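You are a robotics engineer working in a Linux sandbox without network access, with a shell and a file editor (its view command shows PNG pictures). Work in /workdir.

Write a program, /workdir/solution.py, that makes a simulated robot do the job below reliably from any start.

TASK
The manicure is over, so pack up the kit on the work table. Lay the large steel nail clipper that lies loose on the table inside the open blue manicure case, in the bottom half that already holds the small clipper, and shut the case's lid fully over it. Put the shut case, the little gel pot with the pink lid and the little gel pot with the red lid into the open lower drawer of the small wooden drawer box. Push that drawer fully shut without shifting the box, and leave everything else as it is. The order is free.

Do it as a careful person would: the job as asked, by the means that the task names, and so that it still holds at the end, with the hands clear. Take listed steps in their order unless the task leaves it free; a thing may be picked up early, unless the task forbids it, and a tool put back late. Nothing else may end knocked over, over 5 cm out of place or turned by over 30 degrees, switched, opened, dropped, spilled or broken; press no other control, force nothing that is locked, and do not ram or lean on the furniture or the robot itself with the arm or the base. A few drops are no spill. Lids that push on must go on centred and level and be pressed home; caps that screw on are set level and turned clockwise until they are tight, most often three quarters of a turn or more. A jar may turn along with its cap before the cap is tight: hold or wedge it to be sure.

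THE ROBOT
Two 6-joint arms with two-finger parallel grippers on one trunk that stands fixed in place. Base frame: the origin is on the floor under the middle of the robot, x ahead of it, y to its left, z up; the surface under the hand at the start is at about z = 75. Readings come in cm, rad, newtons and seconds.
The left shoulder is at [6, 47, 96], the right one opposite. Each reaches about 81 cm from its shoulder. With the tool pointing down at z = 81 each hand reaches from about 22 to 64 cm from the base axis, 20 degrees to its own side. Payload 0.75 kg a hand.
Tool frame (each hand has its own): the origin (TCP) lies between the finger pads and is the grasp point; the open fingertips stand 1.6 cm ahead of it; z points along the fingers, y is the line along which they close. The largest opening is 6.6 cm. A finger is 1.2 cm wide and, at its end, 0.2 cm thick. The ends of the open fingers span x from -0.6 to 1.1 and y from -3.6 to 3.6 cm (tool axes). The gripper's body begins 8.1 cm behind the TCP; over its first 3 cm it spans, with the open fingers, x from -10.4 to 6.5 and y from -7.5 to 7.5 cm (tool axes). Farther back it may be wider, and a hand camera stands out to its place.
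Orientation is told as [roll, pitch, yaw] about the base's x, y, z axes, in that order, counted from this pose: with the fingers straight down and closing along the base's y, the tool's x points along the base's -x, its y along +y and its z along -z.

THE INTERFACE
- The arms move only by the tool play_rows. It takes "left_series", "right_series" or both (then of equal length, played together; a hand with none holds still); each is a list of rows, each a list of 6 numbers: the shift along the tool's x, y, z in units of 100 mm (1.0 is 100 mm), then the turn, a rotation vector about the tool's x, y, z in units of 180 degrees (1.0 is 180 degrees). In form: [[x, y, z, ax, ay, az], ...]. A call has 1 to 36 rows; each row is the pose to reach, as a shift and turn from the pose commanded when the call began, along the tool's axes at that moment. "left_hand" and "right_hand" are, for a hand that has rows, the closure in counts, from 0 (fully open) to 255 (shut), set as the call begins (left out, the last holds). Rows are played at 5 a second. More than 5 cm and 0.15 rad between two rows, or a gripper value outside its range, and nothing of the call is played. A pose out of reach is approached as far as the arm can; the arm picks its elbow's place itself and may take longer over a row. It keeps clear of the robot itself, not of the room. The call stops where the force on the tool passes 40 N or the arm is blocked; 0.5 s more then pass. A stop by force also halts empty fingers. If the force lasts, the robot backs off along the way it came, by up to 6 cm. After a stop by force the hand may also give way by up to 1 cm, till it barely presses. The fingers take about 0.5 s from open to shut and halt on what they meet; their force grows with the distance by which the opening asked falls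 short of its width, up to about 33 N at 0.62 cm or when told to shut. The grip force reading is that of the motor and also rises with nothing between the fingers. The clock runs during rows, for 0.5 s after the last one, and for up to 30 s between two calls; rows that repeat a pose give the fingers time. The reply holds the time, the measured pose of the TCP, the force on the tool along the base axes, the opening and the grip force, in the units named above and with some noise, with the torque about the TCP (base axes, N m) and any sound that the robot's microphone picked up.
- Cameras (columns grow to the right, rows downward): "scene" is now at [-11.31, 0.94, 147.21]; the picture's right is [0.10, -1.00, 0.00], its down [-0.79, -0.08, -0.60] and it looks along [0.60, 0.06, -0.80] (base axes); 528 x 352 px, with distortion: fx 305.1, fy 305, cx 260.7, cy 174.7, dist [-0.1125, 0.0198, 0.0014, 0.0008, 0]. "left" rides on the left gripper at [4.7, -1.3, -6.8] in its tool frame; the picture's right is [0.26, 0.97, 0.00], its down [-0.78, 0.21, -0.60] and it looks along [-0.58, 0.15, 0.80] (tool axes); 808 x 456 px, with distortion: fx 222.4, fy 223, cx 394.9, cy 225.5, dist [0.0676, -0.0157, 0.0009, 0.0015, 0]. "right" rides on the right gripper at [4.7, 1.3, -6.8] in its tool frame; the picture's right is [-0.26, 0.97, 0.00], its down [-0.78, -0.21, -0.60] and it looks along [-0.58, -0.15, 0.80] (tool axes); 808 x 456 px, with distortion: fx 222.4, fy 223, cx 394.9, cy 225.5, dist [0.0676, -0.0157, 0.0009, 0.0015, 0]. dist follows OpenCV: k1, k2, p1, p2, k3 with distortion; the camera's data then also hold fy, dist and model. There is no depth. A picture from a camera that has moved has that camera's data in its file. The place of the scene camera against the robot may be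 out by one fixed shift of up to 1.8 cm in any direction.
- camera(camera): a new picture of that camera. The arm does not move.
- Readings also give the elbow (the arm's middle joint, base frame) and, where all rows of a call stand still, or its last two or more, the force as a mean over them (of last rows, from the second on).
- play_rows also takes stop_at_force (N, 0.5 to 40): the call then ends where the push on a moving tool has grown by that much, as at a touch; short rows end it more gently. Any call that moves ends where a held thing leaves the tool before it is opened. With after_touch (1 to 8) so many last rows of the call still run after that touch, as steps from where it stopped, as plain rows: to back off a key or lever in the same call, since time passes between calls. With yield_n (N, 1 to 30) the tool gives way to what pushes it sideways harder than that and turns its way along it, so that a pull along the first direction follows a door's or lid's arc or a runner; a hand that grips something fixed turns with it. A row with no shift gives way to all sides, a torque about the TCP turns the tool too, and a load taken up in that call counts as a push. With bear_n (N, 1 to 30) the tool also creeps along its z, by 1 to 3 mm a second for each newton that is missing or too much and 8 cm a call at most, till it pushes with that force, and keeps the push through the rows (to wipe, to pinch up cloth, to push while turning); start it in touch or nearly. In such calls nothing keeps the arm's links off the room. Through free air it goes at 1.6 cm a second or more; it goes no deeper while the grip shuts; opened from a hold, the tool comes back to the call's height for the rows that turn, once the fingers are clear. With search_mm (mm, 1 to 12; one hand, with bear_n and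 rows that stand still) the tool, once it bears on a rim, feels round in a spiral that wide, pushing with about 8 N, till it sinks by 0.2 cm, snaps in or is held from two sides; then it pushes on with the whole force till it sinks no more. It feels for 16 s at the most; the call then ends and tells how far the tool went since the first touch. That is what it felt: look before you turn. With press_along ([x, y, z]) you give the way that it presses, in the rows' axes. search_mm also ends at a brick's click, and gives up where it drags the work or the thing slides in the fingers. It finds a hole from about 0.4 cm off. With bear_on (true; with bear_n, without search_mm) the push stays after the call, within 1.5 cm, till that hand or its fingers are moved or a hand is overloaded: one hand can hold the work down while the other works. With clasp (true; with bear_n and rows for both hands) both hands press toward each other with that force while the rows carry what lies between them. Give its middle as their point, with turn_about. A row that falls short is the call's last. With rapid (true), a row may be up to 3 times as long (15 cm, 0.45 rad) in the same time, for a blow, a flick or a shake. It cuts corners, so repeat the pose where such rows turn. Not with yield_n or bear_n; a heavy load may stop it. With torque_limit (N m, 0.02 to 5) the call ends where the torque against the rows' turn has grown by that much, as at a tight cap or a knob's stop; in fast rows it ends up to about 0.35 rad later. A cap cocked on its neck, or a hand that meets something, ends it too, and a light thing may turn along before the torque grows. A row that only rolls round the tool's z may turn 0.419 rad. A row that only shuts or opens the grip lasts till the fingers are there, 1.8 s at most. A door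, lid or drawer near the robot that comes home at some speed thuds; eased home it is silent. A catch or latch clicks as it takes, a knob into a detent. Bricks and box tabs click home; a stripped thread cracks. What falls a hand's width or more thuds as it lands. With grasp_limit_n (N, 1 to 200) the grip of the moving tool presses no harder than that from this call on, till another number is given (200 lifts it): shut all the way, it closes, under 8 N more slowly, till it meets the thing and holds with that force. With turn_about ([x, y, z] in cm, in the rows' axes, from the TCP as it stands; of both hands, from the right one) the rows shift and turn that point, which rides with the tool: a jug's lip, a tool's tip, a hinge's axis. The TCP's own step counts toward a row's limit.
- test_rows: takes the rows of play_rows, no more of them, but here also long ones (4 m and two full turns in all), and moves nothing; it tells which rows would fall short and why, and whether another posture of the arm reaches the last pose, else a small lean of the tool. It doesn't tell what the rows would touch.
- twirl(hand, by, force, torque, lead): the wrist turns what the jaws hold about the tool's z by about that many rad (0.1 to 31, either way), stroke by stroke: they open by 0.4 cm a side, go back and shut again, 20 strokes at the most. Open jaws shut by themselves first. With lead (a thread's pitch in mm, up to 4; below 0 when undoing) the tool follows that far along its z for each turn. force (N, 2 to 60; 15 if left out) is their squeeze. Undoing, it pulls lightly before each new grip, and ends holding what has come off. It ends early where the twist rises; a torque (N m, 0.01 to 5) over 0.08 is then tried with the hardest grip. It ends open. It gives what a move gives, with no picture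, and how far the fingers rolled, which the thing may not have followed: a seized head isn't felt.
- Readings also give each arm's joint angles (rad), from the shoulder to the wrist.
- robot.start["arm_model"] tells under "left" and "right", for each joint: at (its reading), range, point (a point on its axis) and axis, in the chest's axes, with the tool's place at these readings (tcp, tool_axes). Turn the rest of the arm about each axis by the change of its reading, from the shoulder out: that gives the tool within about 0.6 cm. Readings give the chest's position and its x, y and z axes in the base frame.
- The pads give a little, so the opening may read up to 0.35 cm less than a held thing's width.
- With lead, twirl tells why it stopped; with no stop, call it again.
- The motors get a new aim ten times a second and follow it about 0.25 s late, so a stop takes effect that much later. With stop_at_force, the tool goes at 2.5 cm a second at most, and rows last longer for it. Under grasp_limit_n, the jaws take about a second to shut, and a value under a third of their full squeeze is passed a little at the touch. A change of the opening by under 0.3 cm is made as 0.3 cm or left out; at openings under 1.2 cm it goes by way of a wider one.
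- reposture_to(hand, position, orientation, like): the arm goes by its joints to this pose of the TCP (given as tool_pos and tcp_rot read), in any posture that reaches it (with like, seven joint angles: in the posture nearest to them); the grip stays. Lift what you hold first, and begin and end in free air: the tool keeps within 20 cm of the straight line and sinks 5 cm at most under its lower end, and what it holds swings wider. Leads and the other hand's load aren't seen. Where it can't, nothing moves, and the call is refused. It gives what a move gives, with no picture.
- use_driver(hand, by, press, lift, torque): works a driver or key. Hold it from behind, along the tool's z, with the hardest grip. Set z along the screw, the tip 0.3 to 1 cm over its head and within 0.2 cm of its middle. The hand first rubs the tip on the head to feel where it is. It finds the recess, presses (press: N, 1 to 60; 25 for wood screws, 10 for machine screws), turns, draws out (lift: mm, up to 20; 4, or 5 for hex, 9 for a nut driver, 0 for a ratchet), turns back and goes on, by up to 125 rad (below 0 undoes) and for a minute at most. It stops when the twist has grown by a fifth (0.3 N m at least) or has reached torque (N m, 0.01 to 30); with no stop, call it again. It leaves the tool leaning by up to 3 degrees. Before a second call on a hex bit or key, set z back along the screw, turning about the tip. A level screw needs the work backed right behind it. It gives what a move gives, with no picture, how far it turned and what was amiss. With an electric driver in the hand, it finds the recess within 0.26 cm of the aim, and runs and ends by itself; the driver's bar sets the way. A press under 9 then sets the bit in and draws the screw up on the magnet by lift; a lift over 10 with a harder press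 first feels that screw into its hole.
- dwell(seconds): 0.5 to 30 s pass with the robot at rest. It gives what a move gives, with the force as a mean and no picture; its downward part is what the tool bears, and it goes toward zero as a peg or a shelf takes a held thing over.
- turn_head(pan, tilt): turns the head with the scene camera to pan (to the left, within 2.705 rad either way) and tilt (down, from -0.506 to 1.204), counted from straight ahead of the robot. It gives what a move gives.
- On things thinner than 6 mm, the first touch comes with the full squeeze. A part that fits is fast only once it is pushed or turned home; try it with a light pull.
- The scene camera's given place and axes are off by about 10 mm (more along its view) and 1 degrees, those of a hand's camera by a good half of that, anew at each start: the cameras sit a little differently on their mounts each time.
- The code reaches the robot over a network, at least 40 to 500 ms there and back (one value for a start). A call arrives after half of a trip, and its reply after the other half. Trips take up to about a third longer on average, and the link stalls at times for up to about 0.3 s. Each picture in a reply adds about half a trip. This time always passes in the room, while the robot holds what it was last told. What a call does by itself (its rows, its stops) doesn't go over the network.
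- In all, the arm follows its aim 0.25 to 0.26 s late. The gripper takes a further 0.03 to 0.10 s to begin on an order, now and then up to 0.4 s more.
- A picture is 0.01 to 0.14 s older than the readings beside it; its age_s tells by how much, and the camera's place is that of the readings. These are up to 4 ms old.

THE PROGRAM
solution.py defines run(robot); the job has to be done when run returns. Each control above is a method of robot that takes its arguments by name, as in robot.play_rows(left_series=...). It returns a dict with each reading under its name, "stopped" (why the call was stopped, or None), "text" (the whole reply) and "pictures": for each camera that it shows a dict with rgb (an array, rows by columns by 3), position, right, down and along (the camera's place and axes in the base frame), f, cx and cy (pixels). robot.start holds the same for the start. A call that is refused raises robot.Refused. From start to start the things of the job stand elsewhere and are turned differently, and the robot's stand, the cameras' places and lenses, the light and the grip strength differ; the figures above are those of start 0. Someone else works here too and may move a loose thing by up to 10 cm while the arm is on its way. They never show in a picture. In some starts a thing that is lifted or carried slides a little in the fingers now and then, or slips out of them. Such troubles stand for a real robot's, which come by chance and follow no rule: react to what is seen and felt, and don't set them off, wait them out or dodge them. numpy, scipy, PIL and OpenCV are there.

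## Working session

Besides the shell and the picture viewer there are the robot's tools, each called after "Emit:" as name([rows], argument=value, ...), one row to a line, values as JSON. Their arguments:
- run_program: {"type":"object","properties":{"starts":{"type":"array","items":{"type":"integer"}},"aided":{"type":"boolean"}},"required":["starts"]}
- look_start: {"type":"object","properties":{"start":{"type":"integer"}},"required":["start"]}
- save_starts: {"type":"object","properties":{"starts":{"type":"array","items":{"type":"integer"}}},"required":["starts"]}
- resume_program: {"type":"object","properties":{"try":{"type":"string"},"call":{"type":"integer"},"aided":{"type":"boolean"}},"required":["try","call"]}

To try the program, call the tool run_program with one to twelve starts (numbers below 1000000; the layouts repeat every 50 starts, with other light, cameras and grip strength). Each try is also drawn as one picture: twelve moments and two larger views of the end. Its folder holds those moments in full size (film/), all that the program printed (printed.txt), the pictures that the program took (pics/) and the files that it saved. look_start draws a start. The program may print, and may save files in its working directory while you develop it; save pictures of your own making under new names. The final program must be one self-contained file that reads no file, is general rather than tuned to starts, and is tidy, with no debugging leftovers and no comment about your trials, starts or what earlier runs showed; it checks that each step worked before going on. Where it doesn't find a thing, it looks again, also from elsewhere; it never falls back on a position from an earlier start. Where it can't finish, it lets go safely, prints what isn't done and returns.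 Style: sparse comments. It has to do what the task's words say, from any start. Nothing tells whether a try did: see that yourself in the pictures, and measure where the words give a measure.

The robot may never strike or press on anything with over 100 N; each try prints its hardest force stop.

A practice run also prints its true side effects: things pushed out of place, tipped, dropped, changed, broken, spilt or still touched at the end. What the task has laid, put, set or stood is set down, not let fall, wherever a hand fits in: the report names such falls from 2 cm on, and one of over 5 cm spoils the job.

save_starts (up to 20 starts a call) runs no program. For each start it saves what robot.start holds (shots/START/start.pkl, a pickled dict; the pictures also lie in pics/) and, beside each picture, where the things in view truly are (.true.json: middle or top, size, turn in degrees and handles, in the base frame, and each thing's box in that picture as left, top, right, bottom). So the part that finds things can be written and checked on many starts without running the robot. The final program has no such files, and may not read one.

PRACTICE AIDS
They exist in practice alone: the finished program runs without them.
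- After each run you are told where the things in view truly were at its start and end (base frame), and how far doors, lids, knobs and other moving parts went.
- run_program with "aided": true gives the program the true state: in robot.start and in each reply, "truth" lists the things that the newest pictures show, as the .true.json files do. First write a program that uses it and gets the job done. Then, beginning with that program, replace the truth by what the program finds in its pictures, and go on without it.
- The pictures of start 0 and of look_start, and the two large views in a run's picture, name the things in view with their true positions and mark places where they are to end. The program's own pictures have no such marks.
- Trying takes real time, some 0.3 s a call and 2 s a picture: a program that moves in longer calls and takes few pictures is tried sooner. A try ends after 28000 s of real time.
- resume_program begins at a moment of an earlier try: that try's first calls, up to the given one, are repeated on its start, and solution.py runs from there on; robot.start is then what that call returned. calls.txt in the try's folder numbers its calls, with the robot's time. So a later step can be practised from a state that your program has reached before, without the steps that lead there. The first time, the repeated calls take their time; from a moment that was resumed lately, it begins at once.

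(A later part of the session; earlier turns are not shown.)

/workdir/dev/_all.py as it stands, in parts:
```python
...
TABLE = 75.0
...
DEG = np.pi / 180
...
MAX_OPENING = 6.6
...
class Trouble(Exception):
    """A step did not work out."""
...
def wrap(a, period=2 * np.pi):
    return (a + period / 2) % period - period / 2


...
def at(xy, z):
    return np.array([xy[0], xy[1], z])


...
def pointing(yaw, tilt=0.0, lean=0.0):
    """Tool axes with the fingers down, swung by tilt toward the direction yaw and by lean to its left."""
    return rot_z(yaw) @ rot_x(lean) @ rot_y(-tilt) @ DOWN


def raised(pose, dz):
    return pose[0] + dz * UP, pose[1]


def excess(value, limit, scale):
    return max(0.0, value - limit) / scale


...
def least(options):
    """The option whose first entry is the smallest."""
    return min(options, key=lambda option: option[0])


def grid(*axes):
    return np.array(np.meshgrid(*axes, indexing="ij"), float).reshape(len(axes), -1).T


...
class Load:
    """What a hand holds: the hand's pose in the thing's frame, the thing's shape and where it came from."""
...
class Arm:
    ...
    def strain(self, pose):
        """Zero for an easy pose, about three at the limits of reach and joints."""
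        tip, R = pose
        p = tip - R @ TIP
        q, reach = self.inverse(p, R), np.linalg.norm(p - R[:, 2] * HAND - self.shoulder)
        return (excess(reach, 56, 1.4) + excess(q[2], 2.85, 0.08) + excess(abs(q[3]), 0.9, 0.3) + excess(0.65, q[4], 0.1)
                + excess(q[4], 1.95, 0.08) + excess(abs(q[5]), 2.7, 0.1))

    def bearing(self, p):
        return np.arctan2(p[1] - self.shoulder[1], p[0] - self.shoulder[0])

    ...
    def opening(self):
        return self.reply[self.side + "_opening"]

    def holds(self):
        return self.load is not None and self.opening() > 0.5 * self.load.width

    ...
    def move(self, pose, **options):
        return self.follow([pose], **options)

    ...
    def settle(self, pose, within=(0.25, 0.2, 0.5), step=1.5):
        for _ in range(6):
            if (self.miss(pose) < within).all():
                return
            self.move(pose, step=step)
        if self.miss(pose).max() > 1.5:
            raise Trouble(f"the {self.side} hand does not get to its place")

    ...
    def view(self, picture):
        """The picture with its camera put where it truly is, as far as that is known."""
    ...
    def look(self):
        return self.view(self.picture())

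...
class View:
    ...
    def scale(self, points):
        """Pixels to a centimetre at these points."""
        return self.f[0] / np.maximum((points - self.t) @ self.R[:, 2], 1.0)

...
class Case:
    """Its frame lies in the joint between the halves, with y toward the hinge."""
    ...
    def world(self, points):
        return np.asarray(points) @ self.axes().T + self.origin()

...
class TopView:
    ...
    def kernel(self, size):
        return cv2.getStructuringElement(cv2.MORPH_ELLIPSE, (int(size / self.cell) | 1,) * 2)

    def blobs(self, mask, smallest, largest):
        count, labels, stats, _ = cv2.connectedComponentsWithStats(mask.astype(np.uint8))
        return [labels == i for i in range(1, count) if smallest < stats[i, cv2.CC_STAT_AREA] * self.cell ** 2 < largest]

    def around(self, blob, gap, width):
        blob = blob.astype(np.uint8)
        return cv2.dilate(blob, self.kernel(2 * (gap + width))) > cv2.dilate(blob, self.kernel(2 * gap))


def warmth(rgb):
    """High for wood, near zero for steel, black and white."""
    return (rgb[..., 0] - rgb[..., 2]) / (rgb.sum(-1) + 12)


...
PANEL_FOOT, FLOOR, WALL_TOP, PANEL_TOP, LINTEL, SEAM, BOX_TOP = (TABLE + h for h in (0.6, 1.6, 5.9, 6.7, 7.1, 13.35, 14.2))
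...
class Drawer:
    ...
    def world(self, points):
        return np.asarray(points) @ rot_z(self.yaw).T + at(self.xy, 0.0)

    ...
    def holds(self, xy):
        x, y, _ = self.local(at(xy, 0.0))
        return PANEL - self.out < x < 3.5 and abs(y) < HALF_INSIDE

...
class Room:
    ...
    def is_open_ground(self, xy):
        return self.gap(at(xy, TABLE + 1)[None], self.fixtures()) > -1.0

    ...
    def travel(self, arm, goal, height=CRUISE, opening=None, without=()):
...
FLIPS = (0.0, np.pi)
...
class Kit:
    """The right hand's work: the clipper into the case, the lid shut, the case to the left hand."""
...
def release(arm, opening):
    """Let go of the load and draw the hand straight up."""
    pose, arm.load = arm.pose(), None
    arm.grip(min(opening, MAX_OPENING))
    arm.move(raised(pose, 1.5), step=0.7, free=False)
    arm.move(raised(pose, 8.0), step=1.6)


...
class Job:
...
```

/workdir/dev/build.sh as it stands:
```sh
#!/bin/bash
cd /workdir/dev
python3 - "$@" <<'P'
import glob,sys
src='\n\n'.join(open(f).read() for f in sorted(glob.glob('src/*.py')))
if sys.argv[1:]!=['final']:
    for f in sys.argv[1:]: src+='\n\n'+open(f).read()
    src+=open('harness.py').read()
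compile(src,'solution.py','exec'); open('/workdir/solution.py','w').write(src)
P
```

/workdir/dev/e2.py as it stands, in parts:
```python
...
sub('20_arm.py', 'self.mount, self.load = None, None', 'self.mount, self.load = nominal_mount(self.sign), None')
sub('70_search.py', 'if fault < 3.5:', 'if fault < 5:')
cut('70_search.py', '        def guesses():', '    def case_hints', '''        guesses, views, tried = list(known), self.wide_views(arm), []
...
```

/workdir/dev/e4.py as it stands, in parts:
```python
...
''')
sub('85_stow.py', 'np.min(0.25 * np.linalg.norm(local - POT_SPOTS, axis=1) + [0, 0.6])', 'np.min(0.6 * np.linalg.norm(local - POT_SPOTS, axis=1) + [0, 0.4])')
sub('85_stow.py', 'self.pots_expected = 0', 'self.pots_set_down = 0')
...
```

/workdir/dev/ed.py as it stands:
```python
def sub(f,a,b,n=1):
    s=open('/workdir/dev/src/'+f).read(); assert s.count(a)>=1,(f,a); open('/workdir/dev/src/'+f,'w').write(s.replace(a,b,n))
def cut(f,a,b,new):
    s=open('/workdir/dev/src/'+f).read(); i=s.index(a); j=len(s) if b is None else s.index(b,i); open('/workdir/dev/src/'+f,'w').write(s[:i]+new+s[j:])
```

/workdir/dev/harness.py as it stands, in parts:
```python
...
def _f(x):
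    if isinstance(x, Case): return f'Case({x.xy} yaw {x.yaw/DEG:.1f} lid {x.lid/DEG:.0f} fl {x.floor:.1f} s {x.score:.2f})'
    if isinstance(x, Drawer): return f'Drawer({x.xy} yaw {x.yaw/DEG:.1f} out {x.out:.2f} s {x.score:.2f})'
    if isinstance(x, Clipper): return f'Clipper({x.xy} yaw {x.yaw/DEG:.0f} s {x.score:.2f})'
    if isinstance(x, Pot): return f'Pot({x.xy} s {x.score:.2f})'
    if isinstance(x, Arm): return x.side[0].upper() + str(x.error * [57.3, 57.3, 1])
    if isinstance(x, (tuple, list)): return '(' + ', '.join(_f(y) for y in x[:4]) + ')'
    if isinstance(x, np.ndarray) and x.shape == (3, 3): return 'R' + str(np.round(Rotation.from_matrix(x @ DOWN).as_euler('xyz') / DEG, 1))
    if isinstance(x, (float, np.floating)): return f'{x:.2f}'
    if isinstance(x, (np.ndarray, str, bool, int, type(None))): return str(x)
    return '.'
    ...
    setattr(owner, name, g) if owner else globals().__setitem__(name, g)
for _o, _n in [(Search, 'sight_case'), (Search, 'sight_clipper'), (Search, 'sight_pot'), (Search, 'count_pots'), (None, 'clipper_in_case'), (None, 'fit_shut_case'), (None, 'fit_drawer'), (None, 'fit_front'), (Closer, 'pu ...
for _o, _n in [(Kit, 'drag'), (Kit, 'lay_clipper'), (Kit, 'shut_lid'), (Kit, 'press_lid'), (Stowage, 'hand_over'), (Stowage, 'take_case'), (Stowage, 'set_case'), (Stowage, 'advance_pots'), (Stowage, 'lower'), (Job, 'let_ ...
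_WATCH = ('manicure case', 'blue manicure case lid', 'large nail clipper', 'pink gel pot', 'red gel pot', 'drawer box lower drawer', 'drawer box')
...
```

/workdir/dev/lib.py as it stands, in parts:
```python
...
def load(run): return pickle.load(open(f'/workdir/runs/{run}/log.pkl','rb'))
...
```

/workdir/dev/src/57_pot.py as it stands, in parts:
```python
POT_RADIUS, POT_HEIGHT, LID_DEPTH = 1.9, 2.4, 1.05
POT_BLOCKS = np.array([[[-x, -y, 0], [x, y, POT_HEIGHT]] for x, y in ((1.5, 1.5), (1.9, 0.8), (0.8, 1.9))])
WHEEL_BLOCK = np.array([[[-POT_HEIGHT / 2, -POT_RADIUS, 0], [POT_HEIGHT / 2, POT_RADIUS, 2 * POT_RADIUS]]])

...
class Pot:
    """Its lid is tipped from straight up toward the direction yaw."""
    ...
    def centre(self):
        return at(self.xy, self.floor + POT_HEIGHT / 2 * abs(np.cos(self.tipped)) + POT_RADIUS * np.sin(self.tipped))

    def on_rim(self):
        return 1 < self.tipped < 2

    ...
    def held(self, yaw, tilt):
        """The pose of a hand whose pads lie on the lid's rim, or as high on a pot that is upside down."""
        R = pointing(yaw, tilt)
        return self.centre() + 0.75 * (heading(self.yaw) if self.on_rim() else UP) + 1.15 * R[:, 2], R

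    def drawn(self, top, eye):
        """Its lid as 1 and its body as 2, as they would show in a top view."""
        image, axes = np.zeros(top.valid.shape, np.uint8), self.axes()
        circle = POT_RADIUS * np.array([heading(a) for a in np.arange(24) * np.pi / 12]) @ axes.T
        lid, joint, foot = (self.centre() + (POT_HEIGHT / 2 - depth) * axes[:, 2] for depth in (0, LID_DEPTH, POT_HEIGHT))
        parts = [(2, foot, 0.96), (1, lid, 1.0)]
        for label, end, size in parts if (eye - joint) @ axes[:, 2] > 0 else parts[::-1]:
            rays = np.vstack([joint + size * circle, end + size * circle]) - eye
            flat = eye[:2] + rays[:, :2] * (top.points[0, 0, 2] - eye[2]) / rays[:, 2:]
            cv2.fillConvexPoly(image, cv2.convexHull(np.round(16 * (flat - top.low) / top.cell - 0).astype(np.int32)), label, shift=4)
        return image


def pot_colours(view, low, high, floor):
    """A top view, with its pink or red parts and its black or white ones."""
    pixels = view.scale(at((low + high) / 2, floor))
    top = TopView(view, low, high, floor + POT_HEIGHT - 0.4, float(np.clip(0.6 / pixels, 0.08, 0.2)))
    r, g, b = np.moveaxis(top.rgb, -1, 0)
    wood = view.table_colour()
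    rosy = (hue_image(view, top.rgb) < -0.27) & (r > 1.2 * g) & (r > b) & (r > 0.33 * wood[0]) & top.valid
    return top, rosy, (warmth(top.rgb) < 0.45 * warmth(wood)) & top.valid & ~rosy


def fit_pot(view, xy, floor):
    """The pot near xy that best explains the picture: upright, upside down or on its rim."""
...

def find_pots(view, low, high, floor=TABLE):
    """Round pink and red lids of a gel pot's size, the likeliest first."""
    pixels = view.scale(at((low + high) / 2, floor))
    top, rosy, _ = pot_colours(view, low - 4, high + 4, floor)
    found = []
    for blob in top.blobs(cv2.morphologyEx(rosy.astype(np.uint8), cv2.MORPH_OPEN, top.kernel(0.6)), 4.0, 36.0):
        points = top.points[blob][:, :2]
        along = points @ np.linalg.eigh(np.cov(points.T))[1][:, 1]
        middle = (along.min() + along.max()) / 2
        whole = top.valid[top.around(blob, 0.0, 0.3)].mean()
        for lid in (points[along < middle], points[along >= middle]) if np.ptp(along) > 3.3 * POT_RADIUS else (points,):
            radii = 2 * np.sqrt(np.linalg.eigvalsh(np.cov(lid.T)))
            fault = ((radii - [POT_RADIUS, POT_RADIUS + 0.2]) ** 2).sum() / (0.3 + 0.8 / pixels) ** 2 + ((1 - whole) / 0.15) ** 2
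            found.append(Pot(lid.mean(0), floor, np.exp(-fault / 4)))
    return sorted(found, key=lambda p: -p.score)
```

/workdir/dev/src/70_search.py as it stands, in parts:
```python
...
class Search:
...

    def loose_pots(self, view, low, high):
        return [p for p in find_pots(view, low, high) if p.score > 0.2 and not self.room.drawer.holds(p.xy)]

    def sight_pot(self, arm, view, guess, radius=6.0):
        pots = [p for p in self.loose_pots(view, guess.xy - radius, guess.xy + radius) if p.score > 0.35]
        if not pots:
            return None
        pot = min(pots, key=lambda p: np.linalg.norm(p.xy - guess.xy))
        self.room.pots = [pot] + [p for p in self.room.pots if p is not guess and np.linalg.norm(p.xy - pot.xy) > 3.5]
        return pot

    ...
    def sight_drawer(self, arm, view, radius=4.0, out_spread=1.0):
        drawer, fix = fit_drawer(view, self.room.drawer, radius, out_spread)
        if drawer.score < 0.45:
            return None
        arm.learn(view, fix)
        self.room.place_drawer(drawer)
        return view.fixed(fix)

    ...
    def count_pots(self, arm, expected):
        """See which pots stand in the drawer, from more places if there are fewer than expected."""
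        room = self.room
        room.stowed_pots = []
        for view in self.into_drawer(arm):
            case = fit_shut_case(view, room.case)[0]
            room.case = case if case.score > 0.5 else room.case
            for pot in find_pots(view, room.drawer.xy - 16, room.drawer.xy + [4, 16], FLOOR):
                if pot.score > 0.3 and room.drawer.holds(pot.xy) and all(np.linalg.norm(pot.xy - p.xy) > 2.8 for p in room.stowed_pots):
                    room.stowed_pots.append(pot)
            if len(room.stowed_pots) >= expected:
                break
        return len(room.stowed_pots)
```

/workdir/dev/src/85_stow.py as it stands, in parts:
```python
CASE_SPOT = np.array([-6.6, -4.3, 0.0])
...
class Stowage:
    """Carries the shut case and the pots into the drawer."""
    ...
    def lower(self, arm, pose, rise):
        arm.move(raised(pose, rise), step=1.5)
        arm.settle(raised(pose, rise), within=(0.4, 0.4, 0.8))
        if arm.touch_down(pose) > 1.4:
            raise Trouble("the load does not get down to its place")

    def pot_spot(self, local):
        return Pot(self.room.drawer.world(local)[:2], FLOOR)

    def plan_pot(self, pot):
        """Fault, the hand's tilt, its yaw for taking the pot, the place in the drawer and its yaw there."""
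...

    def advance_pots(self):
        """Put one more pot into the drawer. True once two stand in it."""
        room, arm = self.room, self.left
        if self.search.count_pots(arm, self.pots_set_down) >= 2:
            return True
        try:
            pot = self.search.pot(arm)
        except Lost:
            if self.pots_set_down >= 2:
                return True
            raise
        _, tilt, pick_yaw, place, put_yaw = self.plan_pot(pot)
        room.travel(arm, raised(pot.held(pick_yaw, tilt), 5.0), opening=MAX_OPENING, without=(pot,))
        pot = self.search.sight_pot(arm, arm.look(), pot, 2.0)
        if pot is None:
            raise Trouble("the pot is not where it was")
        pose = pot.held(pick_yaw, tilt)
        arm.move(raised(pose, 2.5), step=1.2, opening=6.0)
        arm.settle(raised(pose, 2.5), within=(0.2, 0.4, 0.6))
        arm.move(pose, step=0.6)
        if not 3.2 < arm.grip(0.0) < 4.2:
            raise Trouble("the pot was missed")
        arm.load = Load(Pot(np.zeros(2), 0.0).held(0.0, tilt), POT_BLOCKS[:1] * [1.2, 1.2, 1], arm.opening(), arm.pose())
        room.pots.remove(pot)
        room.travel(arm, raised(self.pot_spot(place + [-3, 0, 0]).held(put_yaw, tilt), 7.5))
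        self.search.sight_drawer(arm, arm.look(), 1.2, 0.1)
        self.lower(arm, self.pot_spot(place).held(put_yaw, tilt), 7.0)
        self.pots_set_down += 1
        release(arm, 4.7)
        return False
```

View /workdir/dev/a.png

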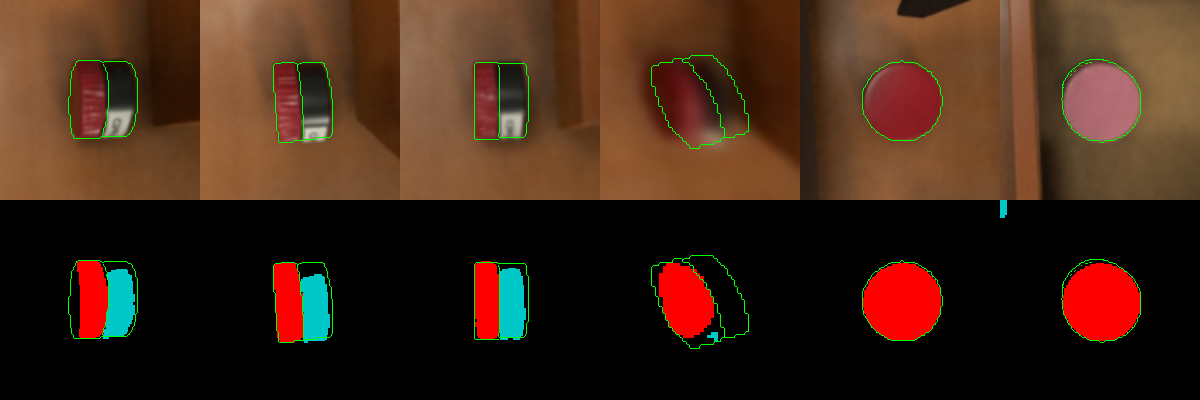

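```bash
cd /workdir/dev; python3 - <<'E'
from ed import *
sub('57_pot.py','(flat - top.low) / top.cell - 0)','(flat - top.low) / top.cell)')
sub('57_pot.py','''    return top, rosy, (warmth(top.rgb) < 0.45 * warmth(wood)) & top.valid & ~rosy
''','''    return top, rosy, ((warmth(top.rgb) < 0.45 * warmth(wood)) | (r < 0.35 * wood[0])) & top.valid & ~rosy
''')
cut('57_pot.py','def find_pots',None,'''def find_pots(view, low, high, floor=TABLE):
    """Gel pots with a pink or red lid, the likeliest first. Upright ones are told by the round lid alone."""
    pixels = view.scale(at((low + high) / 2, floor))
    top, rosy, _ = pot_colours(view, low - 4, high + 4, floor)
    specks, lids = (cv2.morphologyEx(rosy.astype(np.uint8), cv2.MORPH_OPEN, top.kernel(size)) for size in (0.25, 0.6))
    fits = [fit_pot(view, top.points[blob][:, :2].mean(0), floor) for blob in top.blobs(specks, 0.4, 36.0)]
    fallen, upright = [pot for pot in fits if pot.tipped and pot.score > 0.35], []
    for blob in top.blobs(lids, 4.0, 36.0):
        points = top.points[blob][:, :2]
        along = points @ np.linalg.eigh(np.cov(points.T))[1][:, 1]
        middle = (along.min() + along.max()) / 2
        whole = top.valid[top.around(blob, 0.0, 0.3)].mean()
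        for lid in (points[along < middle], points[along >= middle]) if np.ptp(along) > 3.3 * POT_RADIUS else (points,):
            radii = 2 * np.sqrt(np.linalg.eigvalsh(np.cov(lid.T)))
            fault = ((radii - [POT_RADIUS, POT_RADIUS + 0.2]) ** 2).sum() / (0.3 + 0.8 / pixels) ** 2 + ((1 - whole) / 0.15) ** 2
            if all(np.linalg.norm(lid.mean(0) - pot.xy) > 2.5 for pot in fallen):
                upright.append(Pot(lid.mean(0), floor, np.exp(-fault / 4)))
    return sorted(fallen + upright, key=lambda p: -p.score)
''')
cut('85_stow.py','    def advance_pots(self):',None,'''    def advance_pots(self):
        """Put one more pot into the drawer, or stand up one that has fallen. True once two stand in it."""
        room, arm = self.room, self.left
        if self.search.count_pots(arm, self.pots_set_down) >= 2:
            return True
        try:
            pot = self.search.pot(arm)
        except Lost:
            if self.pots_set_down >= 2:
                return True
            raise
        try:
            self.right_pot(pot) if pot.tipped else self.stow_pot(pot)
        except Trouble:
            if arm.load is not None:
                room.pots.insert(0, Pot((arm.load.origin if arm.holds() else arm.pose())[0][:2]))
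            raise
        return False

    def take_pot(self, pot, yaw, tilt):
        room, arm = self.room, self.left
        room.travel(arm, raised(pot.held(yaw, tilt), 5.0), opening=MAX_OPENING, without=(pot,))
        seen = self.search.sight_pot(arm, arm.look(), pot, 2.0)
        if seen is None or seen.tipped != pot.tipped or abs(wrap(seen.yaw - pot.yaw)) > 0.5:
            raise Trouble("the pot is not where it was")
        pose = seen.held(yaw + seen.yaw - pot.yaw, tilt)
        arm.move(raised(pose, 2.5), step=1.2, opening=6.0)
        arm.settle(raised(pose, 2.5), within=(0.2, 0.4, 0.6))
        arm.move(pose, step=0.6)
        if not 3.1 < arm.grip(0.0) < 4.2:
            raise Trouble("the pot was missed")
        grip = (pose[0] - seen.centre()) @ seen.axes(), seen.axes().T @ pose[1]
        arm.load = Load(grip, POT_BLOCK, arm.opening(), arm.pose())
        room.pots.remove(seen)

    def stow_pot(self, pot):
        room, arm = self.room, self.left
        _, tilt, pick_yaw, place, put_yaw = self.plan_pot(pot)
        self.take_pot(pot, pick_yaw, tilt)
        room.travel(arm, raised(self.pot_spot(place + [-3, 0, 0]).held(put_yaw, tilt), 7.5))
        self.search.sight_drawer(arm, arm.look(), 1.2, 0.1)
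        self.lower(arm, self.pot_spot(place).held(put_yaw, tilt), 7.0)
        self.pots_set_down += 1
        release(arm, 4.7)

    def plan_righting(self, pot):
        """The hand's yaw and tilt for taking a fallen pot, and free ground and axes for setting it down nearer to upright."""
        room, arm = self.room, self.left
        solids, yaws = room.solids(without=(pot,)), np.arange(12) * np.pi / 6
        tilts = np.array([-38, -25, -10, 0, 15, 35, 50]) * DEG

        def unfitness(xy):
            gap = min(room.gap(at(xy, TABLE + 1)[None], solids), 2 * (xy[0] - room.edge))
            return excess(8.0, gap, 1.5) + arm.strain(Pot(xy).held(arm.bearing(xy), 0.0)) + 0.05 * np.linalg.norm(xy - pot.xy)

        ground = [xy for xy in grid(np.arange(22, 50, 3), np.arange(-10, 48, 3)) if not room.drawer.holds(xy)]
        places = sorted(ground, key=unfitness)[:8]
        puts = [least((unfitness(xy) + room.fault(arm, Pot(xy).held(yaw, tilt), 4.7, solids), xy, pointing(yaw, tilt))
                      for xy in places for yaw in yaws) for tilt in tilts]
        options = []
        for yaw, tilt in grid(pot.yaw + np.array(FLIPS) if pot.on_rim() else yaws, tilts):
            fault = room.fault(arm, pot.held(yaw, tilt), 5.5, solids)
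            for cost, xy, R in puts:
                tipped = np.arccos(np.clip((R @ pointing(yaw, tilt).T @ pot.axes())[2, 2], -1, 1))
                teeters = 42 * DEG < tipped < 75 * DEG or 108 * DEG < tipped < 150 * DEG
                options.append((fault + cost + 3 * tipped + 6 * teeters, yaw, tilt, xy, R))
        return least(options)[1:]

    def right_pot(self, pot):
        room, arm = self.room, self.left
        yaw, tilt, xy, R = self.plan_righting(pot)
        self.take_pot(pot, yaw, tilt)
        tip, axes = arm.load.grip
        lid = R @ axes[2]
        left = Pot(xy, TABLE, 0.0, np.arccos(np.clip(lid[2], -1, 1)), np.arctan2(lid[1], lid[0]))
        pose = left.centre() + R @ (tip @ axes), R
        room.travel(arm, raised(pose, 3.0), height=TABLE + 4.0)
        self.lower(arm, pose, 2.5)
        room.pots.insert(0, Pot(xy))
        release(arm, 4.7)
''')
sub('57_pot.py','WHEEL_BLOCK =','POT_BLOCK = np.array([[[-1.8, -1.8, -POT_HEIGHT / 2], [1.8, 1.8, POT_HEIGHT / 2]]])\nWHEEL_BLOCK =')
cut('70_search.py','    def loose_pots','    def sight_pot','''    def loose_pots(self, view, low, high):
        """Pots on the table, and those that have fallen over in the drawer."""
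        drawer = self.room.drawer
        pots = [p for p in find_pots(view, low, high) if not drawer.holds(p.xy) and self.room.is_open_ground(p.xy)]
        if view.tool is not None and drawer.holds(np.clip(drawer.world(CASE_SPOT * [1, 0, 0])[:2], low, high)):
            pots += [p for p in find_pots(view, low, high, FLOOR) if drawer.holds(p.xy) and p.tipped]
        return [p for p in pots if p.score > 0.2]

''')
sub('70_search.py','''                if pot.score > 0.3 and room.drawer.holds(pot.xy) and all(np.linalg.norm(pot.xy - p.xy) > 2.8 for p in room.stowed_pots):
                    room.stowed_pots.append(pot)
''','''                if pot.score > 0.3 and room.drawer.holds(pot.xy) and all(np.linalg.norm(pot.xy - p.xy) > 2.8 for p in room.stowed_pots):
                    room.pots.insert(0, pot) if pot.tipped else room.stowed_pots.append(pot)
''')
sub('../harness.py',"return f'Pot({x.xy} s {x.score:.2f})'","return f'Pot({x.xy} tip {x.tipped/DEG:.0f} yaw {x.yaw/DEG:.0f} s {x.score:.2f})'")
sub('../harness.py',"(Stowage, 'lower'),","(Stowage, 'lower'), (Stowage, 'right_pot'),")
sub('../harness.py',"(Stowage, 'refresh_grip')]","(Stowage, 'refresh_grip'), (Stowage, 'plan_righting')]")
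E
cat > x5.py <<'E'
def _skip_kit(self):
    d = self.room.drawer
    self.room.case = Case(d.world(CASE_SPOT)[:2], d.yaw, 0.0, 0.0, FLOOR)
    return True
Kit.advance = _skip_kit
Stowage.advance_case = lambda self: True
_prep = Job.prepare
def _prep2(self):
    for arm in self.arms:
        arm.grip(MAX_OPENING)
    return _prep(self)
Job.prepare = _prep2
E
./build.sh x5.py
```

```text
(no output)
```

Emit:
resume_program(try="021_start28", call=113, aided=true)

```text
start 28: the program ran to its end; ended at 340 s after 74 calls; force stops 0; side effects: none; picture: runs/022_start28/film.png
truly, at the start (base frame, cm): large nail clipper middle [37.9, -31.9, 75.1], turned 69.0 degrees; manicure case middle [35.6, 0.4, 75.7], turned 127.0 degrees; blue manicure case lid middle [32.3, -2.1, 79.1], turned to 92.3 degrees (shut 0.0, open 180.0); inside of the drawer box lower drawer top [39.8, 20.0, 76.6], turned -90.0 degrees; pink gel pot middle [32.0, 42.0, 76.0], turned -90.0 degrees; drawer box lower drawer middle [39.5, 20.0, 77.8], slid to 14.0 (shut 0.0, open 14.5); lid middle [49.5, 42.5, 79.8], turned -70.0 degrees; body butter jar middle [49.5, 42.5, 77.5], turned -70.0 degrees; silver ring middle [42.1, 43.1, 75.2], turned -90.0 degrees; gold ring middle [41.0, 45.7, 75.2], turned -90.0 degrees; pink gel pot lid middle [32.0, 42.0, 76.9], turned -90.0 degrees; drawer box upper drawer middle [53.5, 20.0, 84.4], slid to 0.0 (shut 0.0, open 14.5); blue set small nail clipper lever middle [35.1, -1.2, 75.8], turned to -0.0 degrees (shut 0.0, open 174.0); blue set small clipper elastic middle [35.4, -1.6, 75.7], slid to 0.24 (shut 0.0, open 0.6); blue set small nail clipper jaw middle [35.2, -1.3, 75.7], turned to -0.0 degrees (shut 0.0, open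 2.0); small nail clipper middle [35.5, -1.7, 75.5], turned 127.0 degrees
truly, at the end (base frame, cm): drawer box lower drawer middle [53.4, 20.0, 77.8], slid to 0.05 (shut 0.0, open 14.5); gel brush middle [42.3, -40.0, 75.4], turned -86.0 degrees; silver ring middle [42.1, 43.1, 75.2], turned -90.0 degrees; gold ring middle [41.0, 45.7, 75.2], turned -90.0 degrees; dial middle [51.0, -40.0, 79.8], turned to 0.0 degrees (shut 0.0, open 355.0); practice nail on a white stand middle [35.0, -58.0, 76.6], turned -90.0 degrees; lid middle [49.5, 42.5, 79.8], turned -70.0 degrees; night light switch middle [28.6, -65.0, 81.4], turned to -10.0 degrees (shut -10.0, open 10.0); kitchen timer middle [51.0, -40.0, 76.7], turned -90.0 degrees; night light middle [28.2, -65.0, 77.3], turned -90.0 degrees; body butter jar middle [49.5, 42.5, 77.5], turned -70.0 degrees; trinket dish middle [46.0, -56.5, 76.2], turned -90.0 degrees; practice nail on a black stand middle [35.0, -63.0, 76.6], turned -90.0 degrees; brush pot middle [54.5, -48.5, 79.9], turned -90.0 degrees; lid middle [46.0, -70.0, 96.0], turned -90.0 degrees; blue gel pot lid middle [51.5, -29.9, 76.9], turned -76.0 degrees
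truly, parts that move: blue manicure case lid turns from 0 (shut) to 180 (open) degrees: 92.3 at the start, 0.6 to 94.7 on the way, 1 at the end; drawer box lower drawer slides from 0 (shut) to 145 (open) mm: 140 at the start, 0.5 to 140 on the way, 0.5 at the end; drawer box upper drawer slides from 0 (shut) to 145 (open) mm: 0 at the start, 0 to 0 on the way, 0 at the end; blue set small nail clipper lever turns from 0 (shut) to 174 (open) degrees: -0 at the start, -0 to -0 on the way, -0 at the end; blue set small clipper elastic slides from 0 (shut) to 6 (open) mm: 2.4 at the start, 2.4 to 2.4 on the way, 2.4 at the end; blue set small nail clipper jaw turns from 0 (shut) to 2 (open) degrees: -0 at the start, -0 to -0 on the way, -0 at the end; blue set spare elastic slides from 0 (shut) to 6 (open) mm: -0 at the start, -0 to -0 on the way, -0 at the end; blue set large clipper elastic slides from 0 (shut) to 6 (open) mm: -0 at the start, -0 to 2 on the way, 1.3 at the end
```

```bash
cd /workdir/dev; sed -n '/advance_pots/,$p' ../runs/022_start28/out.txt | head -75 | cut -c1-190
```

```text
>> advance_pots .
13 play l 10 224.9 [38.75, 19.69, 93.72] [ 1 -1 -2] F [-10  10  -2] op 6.59
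14 camera left
  = fit_drawer (Drawer([46.5  19.35] yaw -2.3 out 14.08 s 0.68), [-0.    0.   -0.03])
  = fit_shut_case (Case([40.83 14.7 ] yaw -1.9 lid 0 fl 76.6 s 0.89), [ 0.01 -0.   -0.21])
  = count_pots L[-1.76  0.83  0.29] 1
15 play l 8 227.8 [29.65, 32.36, 87.13] [  2  -1 -32] F [10 -8 -2] op 6.59
16 camera left
  = sight_pot L[-1.76  0.83  0.29] Pot([29.4  31.83] tip 90 yaw 180 s 0.60)
>> right_pot . Pot([29.4  31.83] tip 90 yaw 180 s 0.60)
  = plan_righting (3.14, 0.00, [34. -1.], R[  0. -50.   0.])
17 play l 28 235.3 [28.26, 31.77, 82.15] [  -1    2 -180] F [ 2 -1  7] op 6.59
18 camera left
  = sight_pot L[-1.76  0.83  0.29] Pot([29.36 31.47] tip 90 yaw 176 s 0.68)
19 play l 5 237.2 [28.02, 31.62, 79.57] [ -1   2 176] F [2 0 7] op 5.99
20 play l 5 238.8 [28.22, 31.43, 77.19] [ -1   2 176] F [ 2 -1  8] op 5.99
21 play l 4 240.7 [28.19, 31.45, 77.16] [ -1   2 176] F [0 0 7] op 3.6
      T red gel pot [29.5, 31.9, 76.9] -90.0 90
22 play l 9 243.1 [28.33, 31.26, 86.28] [ -1   2 176] F [  1  -2 -10] op 3.6
      T red gel pot [29.6, 31.6, 86.0] -94.0 90
23 play l 36 250.9 [33.26, 6.8, 85.74] [  6 -39 -48] F [-4 11  3] op 3.6
      T red gel pot [33.6, 8.2, 84.6] -27.0 51
24 play l 15 254.5 [34.23, -0.74, 80.55] [  2 -52  -1] F [-3 13  5] op 3.6
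      T red gel pot [34.5, 0.2, 79.3] 11.0 38
>> lower . L[-1.76  0.83  0.29] ([35.36 -1.   76.98], R[  0. -50.   0.]) 2.50
25 play l 1 255.3 [34.27, -1.02, 80.37] [  0 -52   0] F [-3 14  6] op 3.6
      T red gel pot [34.6, -0.1, 79.2] 10.0 38
26 play l 2 256.3 [34.34, -1.13, 78.98] [  0 -52   0] F [-5 14  6] op 3.6
      T red gel pot [34.7, -0.2, 77.8] 10.0 38
27 play l 1 257.1 [34.31, -1.0, 78.52] [  0 -52   0] F [ 1 -4  3] op 3.6
      T red gel pot [34.6, -0.1, 77.3] 10.0 38
28 play l 1 257.9 [34.28, -1.17, 78.19] [  0 -52   0] F [-3 16  6] op 3.6
      T red gel pot [34.6, -0.2, 77.0] 10.0 38
29 play l 1 258.7 [34.39, -1.22, 78.17] [  0 -52   0] F [0 3 7] op 3.6
      T red gel pot [34.7, -0.3, 77.0] 10.0 38
30 play l 2 259.8 [34.46, -1.28, 78.17] [  0 -52   0] F [-2  4 11] op 3.6
      T red gel pot [34.8, -0.3, 77.0] 10.0 37
  = touch_down L[-1.76  0.83  0.29] 0.11
31 play l 4 261.4 [34.27, -0.93, 77.28] [  1 -52  -1] F [-1  2  5] op 4.71
      T red gel pot [33.9, -0.3, 76.0] -15.0 0
32 play l 4 262.8 [34.34, -0.99, 78.57] [  1 -52  -1] F [  3 -14 -10] op 4.71
33 play l 5 264.4 [34.41, -1.16, 85.23] [  1 -52  -1] F [ 1  0 -8] op 4.71
>> advance_pots .
34 play l 17 268.4 [38.94, 19.54, 94.17] [ 1 -2 -3] F [-8  5 -3] op 6.6
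35 camera left
  = fit_drawer (Drawer([46.47 19.34] yaw -2.3 out 14.08 s 0.70), [-0.  0. -0.])
  = fit_shut_case (Case([40.8 14.7] yaw -1.8 lid 0 fl 76.6 s 0.89), [ 0.01 -0.   -0.21])
  = count_pots L[-2.    0.91  0.29] 1
36 play l 15 272.5 [32.55, 1.63, 87.38] [  2 -16 -60] F [-8 13  1] op 6.6
37 camera left
  = sight_pot L[-2.    0.91  0.29] Pot([33.54 -0.95] tip 0 yaw 0 s 0.94)
38 play l 20 277.7 [33.1, -1.21, 81.62] [   1   22 -150] F [ 0 -1  5] op 6.6
39 camera left
  = sight_pot L[-2.    0.91  0.29] Pot([33.45 -1.08] tip 0 yaw 0 s 0.96)
40 play l 2 279.1 [32.87, -1.17, 79.14] [   0   22 -150] F [-2  6  4] op 6.01
41 play l 4 280.5 [32.99, -1.59, 77.12] [   1   22 -150] F [-4  8  4] op 6.01
42 play l 4 282.1 [33.02, -1.64, 77.11] [   2   22 -150] F [  4 -12   5] op 3.67
      T red gel pot [34.0, -0.5, 76.1] -15.0 1
43 play l 8 284.3 [32.97, -1.59, 85.15] [   1   22 -150] F [ 1 -1 -9] op 3.67
      T red gel pot [33.9, -0.4, 84.1] -15.0 0
44 play l 20 288.9 [38.32, 24.07, 86.52] [   1   22 -150] F [  9 -11  -4] op 3.67
      T red gel pot [39.1, 25.2, 85.4] -14.0 0
45 camera left
  = fit_drawer (Drawer([46.17 18.92] yaw -3.4 out 14.05 s 0.73), [ 0.02 -0.   -0.29])
>> lower . L[-0.72  1.58 -0.  ] ([41.82 24.41 77.47], R[   0.   20. -150.]) 7.00
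46 play l 4 290.6 [40.93, 23.73, 85.99] [   2   21 -149] F [-10   7   2] op 3.67
      T red gel pot [41.7, 24.8, 84.9] -14.0 1
47 play l 8 292.8 [41.07, 23.99, 79.83] [   1   21 -149] F [ 2 -3  6] op 3.67
      T red gel pot [41.9, 25.2, 78.8] -14.0 1
48 play l 2 293.8 [40.94, 24.03, 79.3] [   1   22 -150] F [-2  2  4] op 3.67
      T red gel pot [41.8, 25.2, 78.3] -14.0 1
49 play l 1 294.6 [41.03, 23.77, 79.05] [   1   21 -149] F [-6  7  5] op 3.67
      T red gel pot [41.9, 25.0, 78.0] -14.0 1
50 play l 1 295.3 [41.06, 23.89, 78.71] [   1   22 -150] F [-2  0  5] op 3.67
      T red gel pot [42.0, 25.1, 77.7] -14.0 1
```

```bash
cd /workdir/dev; cat > t41.py <<'E'
import glob,pickle,numpy as np
for d in sorted(glob.glob('/workdir/runs/0[12]*')):
    try: L=pickle.load(open(d+'/log.pkl','rb'))
    except Exception: continue
    if 'truth' not in L[0]: continue
    last={}; hands=[]; 
    for i,x in enumerate(L):
        if 'clock' in x: hands.append((i,[np.array(x[h+'_tool_pos']) for h in ('left','right')]))
        for t in x.get('truth',[]):
            n=t['name']
            if 'centre' not in t or 'moves' in t or 'lid' in n: continue
            c=np.array(t['centre'])
            if n in last and np.linalg.norm(c-last[n][1])>1:
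                j,c0=last[n]; dm=min(np.linalg.norm(p-c0) for k,H in hands if k>=j-1 for p in H)
                if dm>8: print(d[-12:],n,j,i,c0,c,round(dm,1))
            last[n]=(i,c)
E
python3 t41.py | head -30
```

```text
s/012_start1 manicure case 143 144 [45.2 10.1 77.1] [49.6 10.1 77.1] 9.0
s/012_start1 manicure case 145 146 [49.6 10.1 77.1] [54.4 10.1 77.1] 8.9
s/012_start1 manicure case 147 148 [54.4 10.1 77.1] [56.4 10.1 77.1] 10.6
s/012_start1 red gel pot 147 148 [55.9 19.8 77.6] [57.9 19.8 77.6] 9.5
s/012_start1 manicure case 149 150 [56.4 10.1 77.1] [57.9 10.1 77.1] 11.2
s/012_start1 red gel pot 149 150 [57.9 19.8 77.6] [59.3 19.8 77.6] 10.0
/014_start13 small drawer box 138 139 [55.8  9.8 82.1] [56.3  8.4 85. ] 21.8
s/014_start2 manicure case 146 147 [57.8 15.2 77.1] [59.  15.2 77.1] 9.9
s/014_start2 red gel pot 146 147 [59.4 25.1 77.6] [60.6 25.1 77.6] 12.4
s/014_start3 manicure case 158 159 [61.4  5.  77.1] [63.1  5.  77.1] 8.8
s/014_start3 pink gel pot 158 159 [61.3 14.7 77.6] [63.  14.7 77.6] 8.8
/014_start44 manicure case 185 186 [71.7 15.7 77.1] [73.3 15.7 77.1] 8.1
/014_start44 red gel pot 185 186 [72.3 23.6 77.6] [73.8 23.6 77.6] 9.3
/015_start13 manicure case 155 156 [51.8  5.5 77.1] [53.3  5.5 77.1] 9.2
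/015_start13 red gel pot 155 156 [53.2 14.8 77.6] [54.6 14.8 77.6] 11.1
/015_start20 manicure case 25 26 [ 43.3 -11.   77.1] [ 42.9 -11.5  75.7] 8.3
/015_start24 manicure case 25 26 [ 42.6 -15.8  77.4] [ 44.  -14.5  75.7] 8.5
/015_start31 manicure case 162 163 [60.4 15.2 77.1] [62.4 15.2 77.1] 8.1
/015_start31 red gel pot 162 163 [62.3 24.7 77.6] [64.3 24.7 77.6] 9.5
s/015_start9 manicure case 164 165 [51.7 10.8 77.1] [53.  10.8 77.1] 8.7
s/015_start9 red gel pot 164 165 [53.4 19.8 77.6] [54.8 19.8 77.6] 10.6
/016_start15 red gel pot 166 167 [57.9 20.2 77.6] [60.3 20.2 77.6] 9.8
/016_start20 manicure case 167 168 [56.5 10.6 77.1] [58.5 10.6 77.1] 8.6
/016_start20 red gel pot 167 168 [58.1 19.8 77.6] [60.1 19.8 77.6] 10.1
/016_start22 manicure case 172 173 [56.4  5.6 77.1] [58.   5.6 77.1] 8.7
/016_start22 red gel pot 172 173 [57.9 15.  77.6] [59.4 15.  77.6] 10.2
/016_start31 red gel pot 142 143 [62.3 24.7 77.6] [65.2 24.7 77.6] 9.0
/017_start25 manicure case 151 152 [66.4 10.7 77.1] [67.8 10.7 77.1] 9.2
/017_start25 red gel pot 151 152 [68.1 20.4 77.6] [69.5 20.4 77.6] 10.2
/017_start39 desk fan 27 28 [ 68.5 -66.6  94.9] [ 71.  -61.3  94.9] 14.8
```

```bash
cd /workdir/dev; cat > t41.py <<'E'
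import glob,pickle,numpy as np
N=('large nail clipper','manicure case','pink gel pot','red gel pot'); cnt=0
for d in sorted(glob.glob('/workdir/runs/0[12]*')):
    try: L=pickle.load(open(d+'/log.pkl','rb'))
    except Exception: continue
    if 'truth' not in L[0]: continue
    last={}; done=set(); cnt+=1
    for i,x in enumerate(L):
        st=x if 'clock' in x else x.get('state',{})
        for t in x.get('truth',[]):
            n=t['name']
            if n not in N or n in done: continue
            c=np.array(t['centre'])
            if n in last and np.linalg.norm(c-last[n])>1:
                done.add(n)
                if abs(c[2]-last[n][2])<0.3: print(d[-12:],n,i,last[n],c,[st.get(h+'_tool_pos') for h in ('left','right')])
            last.setdefault(n,c)
print(cnt)
E
python3 t41.py | head -30
```

```text
/015_start20 large nail clipper 38 [ 36.4 -37.9  75.1] [ 36.5 -39.   75.1] [[27.97, 38.37, 98.37], [37.03, -39.02, 76.54]]
/015_start31 manicure case 18 [53.2 -6.  75.7] [41.3 -6.2 76. ] [[28.0, 38.18, 98.44], [37.81, -8.31, 81.12]]
s/015_start9 manicure case 22 [ 40.8 -23.7  75.7] [ 38.6 -20.4  75.6] [[27.95, 38.35, 98.28], [39.34, -17.06, 81.12]]
/016_start15 manicure case 22 [44.4  0.7 75.6] [ 36.  -13.1  75.8] [[27.94, 38.24, 98.25], [35.42, -15.91, 81.82]]
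/016_start20 manicure case 22 [43.7 -2.9 75.7] [ 43.6 -10.8  75.7] [[27.99, 38.35, 98.26], [41.98, -13.53, 80.81]]
/016_start22 manicure case 22 [ 50.2 -11.4  75.7] [ 42.  -11.3  75.7] [[28.09, 38.28, 98.28], [44.09, -14.12, 81.23]]
/016_start24 manicure case 22 [48.4 -5.8 75.7] [ 41.8 -16.3  75.7] [[28.2, 38.21, 98.63], [44.69, -14.04, 81.41]]
/016_start31 manicure case 18 [53.2 -6.  75.7] [41.1 -6.6 75.9] [[27.93, 38.24, 98.38], [38.08, -8.13, 82.13]]
/016_start32 manicure case 22 [ 48.2 -14.   75.7] [ 44.5 -16.2  75.7] [[28.12, 38.34, 98.33], [47.74, -15.86, 81.26]]
/017_start41 manicure case 22 [ 50.8 -16.4  75.7] [ 50.6 -20.4  75.9] [[28.05, 38.17, 98.42], [48.0, -22.35, 81.72]]
/017_start44 large nail clipper 44 [ 44.  -33.9  75.1] [ 43.9 -35.1  75.1] [[28.12, 38.26, 98.32], [44.32, -35.53, 76.56]]
/019_start10 manicure case 22 [ 47.7 -21.1  75.7] [ 43.9 -19.4  75.7] [[27.98, 38.24, 98.74], [47.29, -18.76, 81.24]]
/019_start12 manicure case 22 [51.6 -9.8 75.7] [ 51.4 -26.   75.7] [[28.0, 38.23, 98.22], [49.38, -23.1, 81.38]]
/020_start27 manicure case 22 [49.3 -4.3 75.7] [ 45.  -11.4  75.6] [[28.03, 38.38, 98.31], [45.01, -14.8, 81.1]]
/022_start28 manicure case 59 [41.  15.1 77.2] [52.3 15.1 77.2] [[42.22, 19.42, 80.57], [30.35, -42.01, 98.33]]
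/022_start28 pink gel pot 59 [36.7 23.7 77.6] [48.  23.7 77.6] [[42.22, 19.42, 80.57], [30.35, -42.01, 98.33]]
65
```

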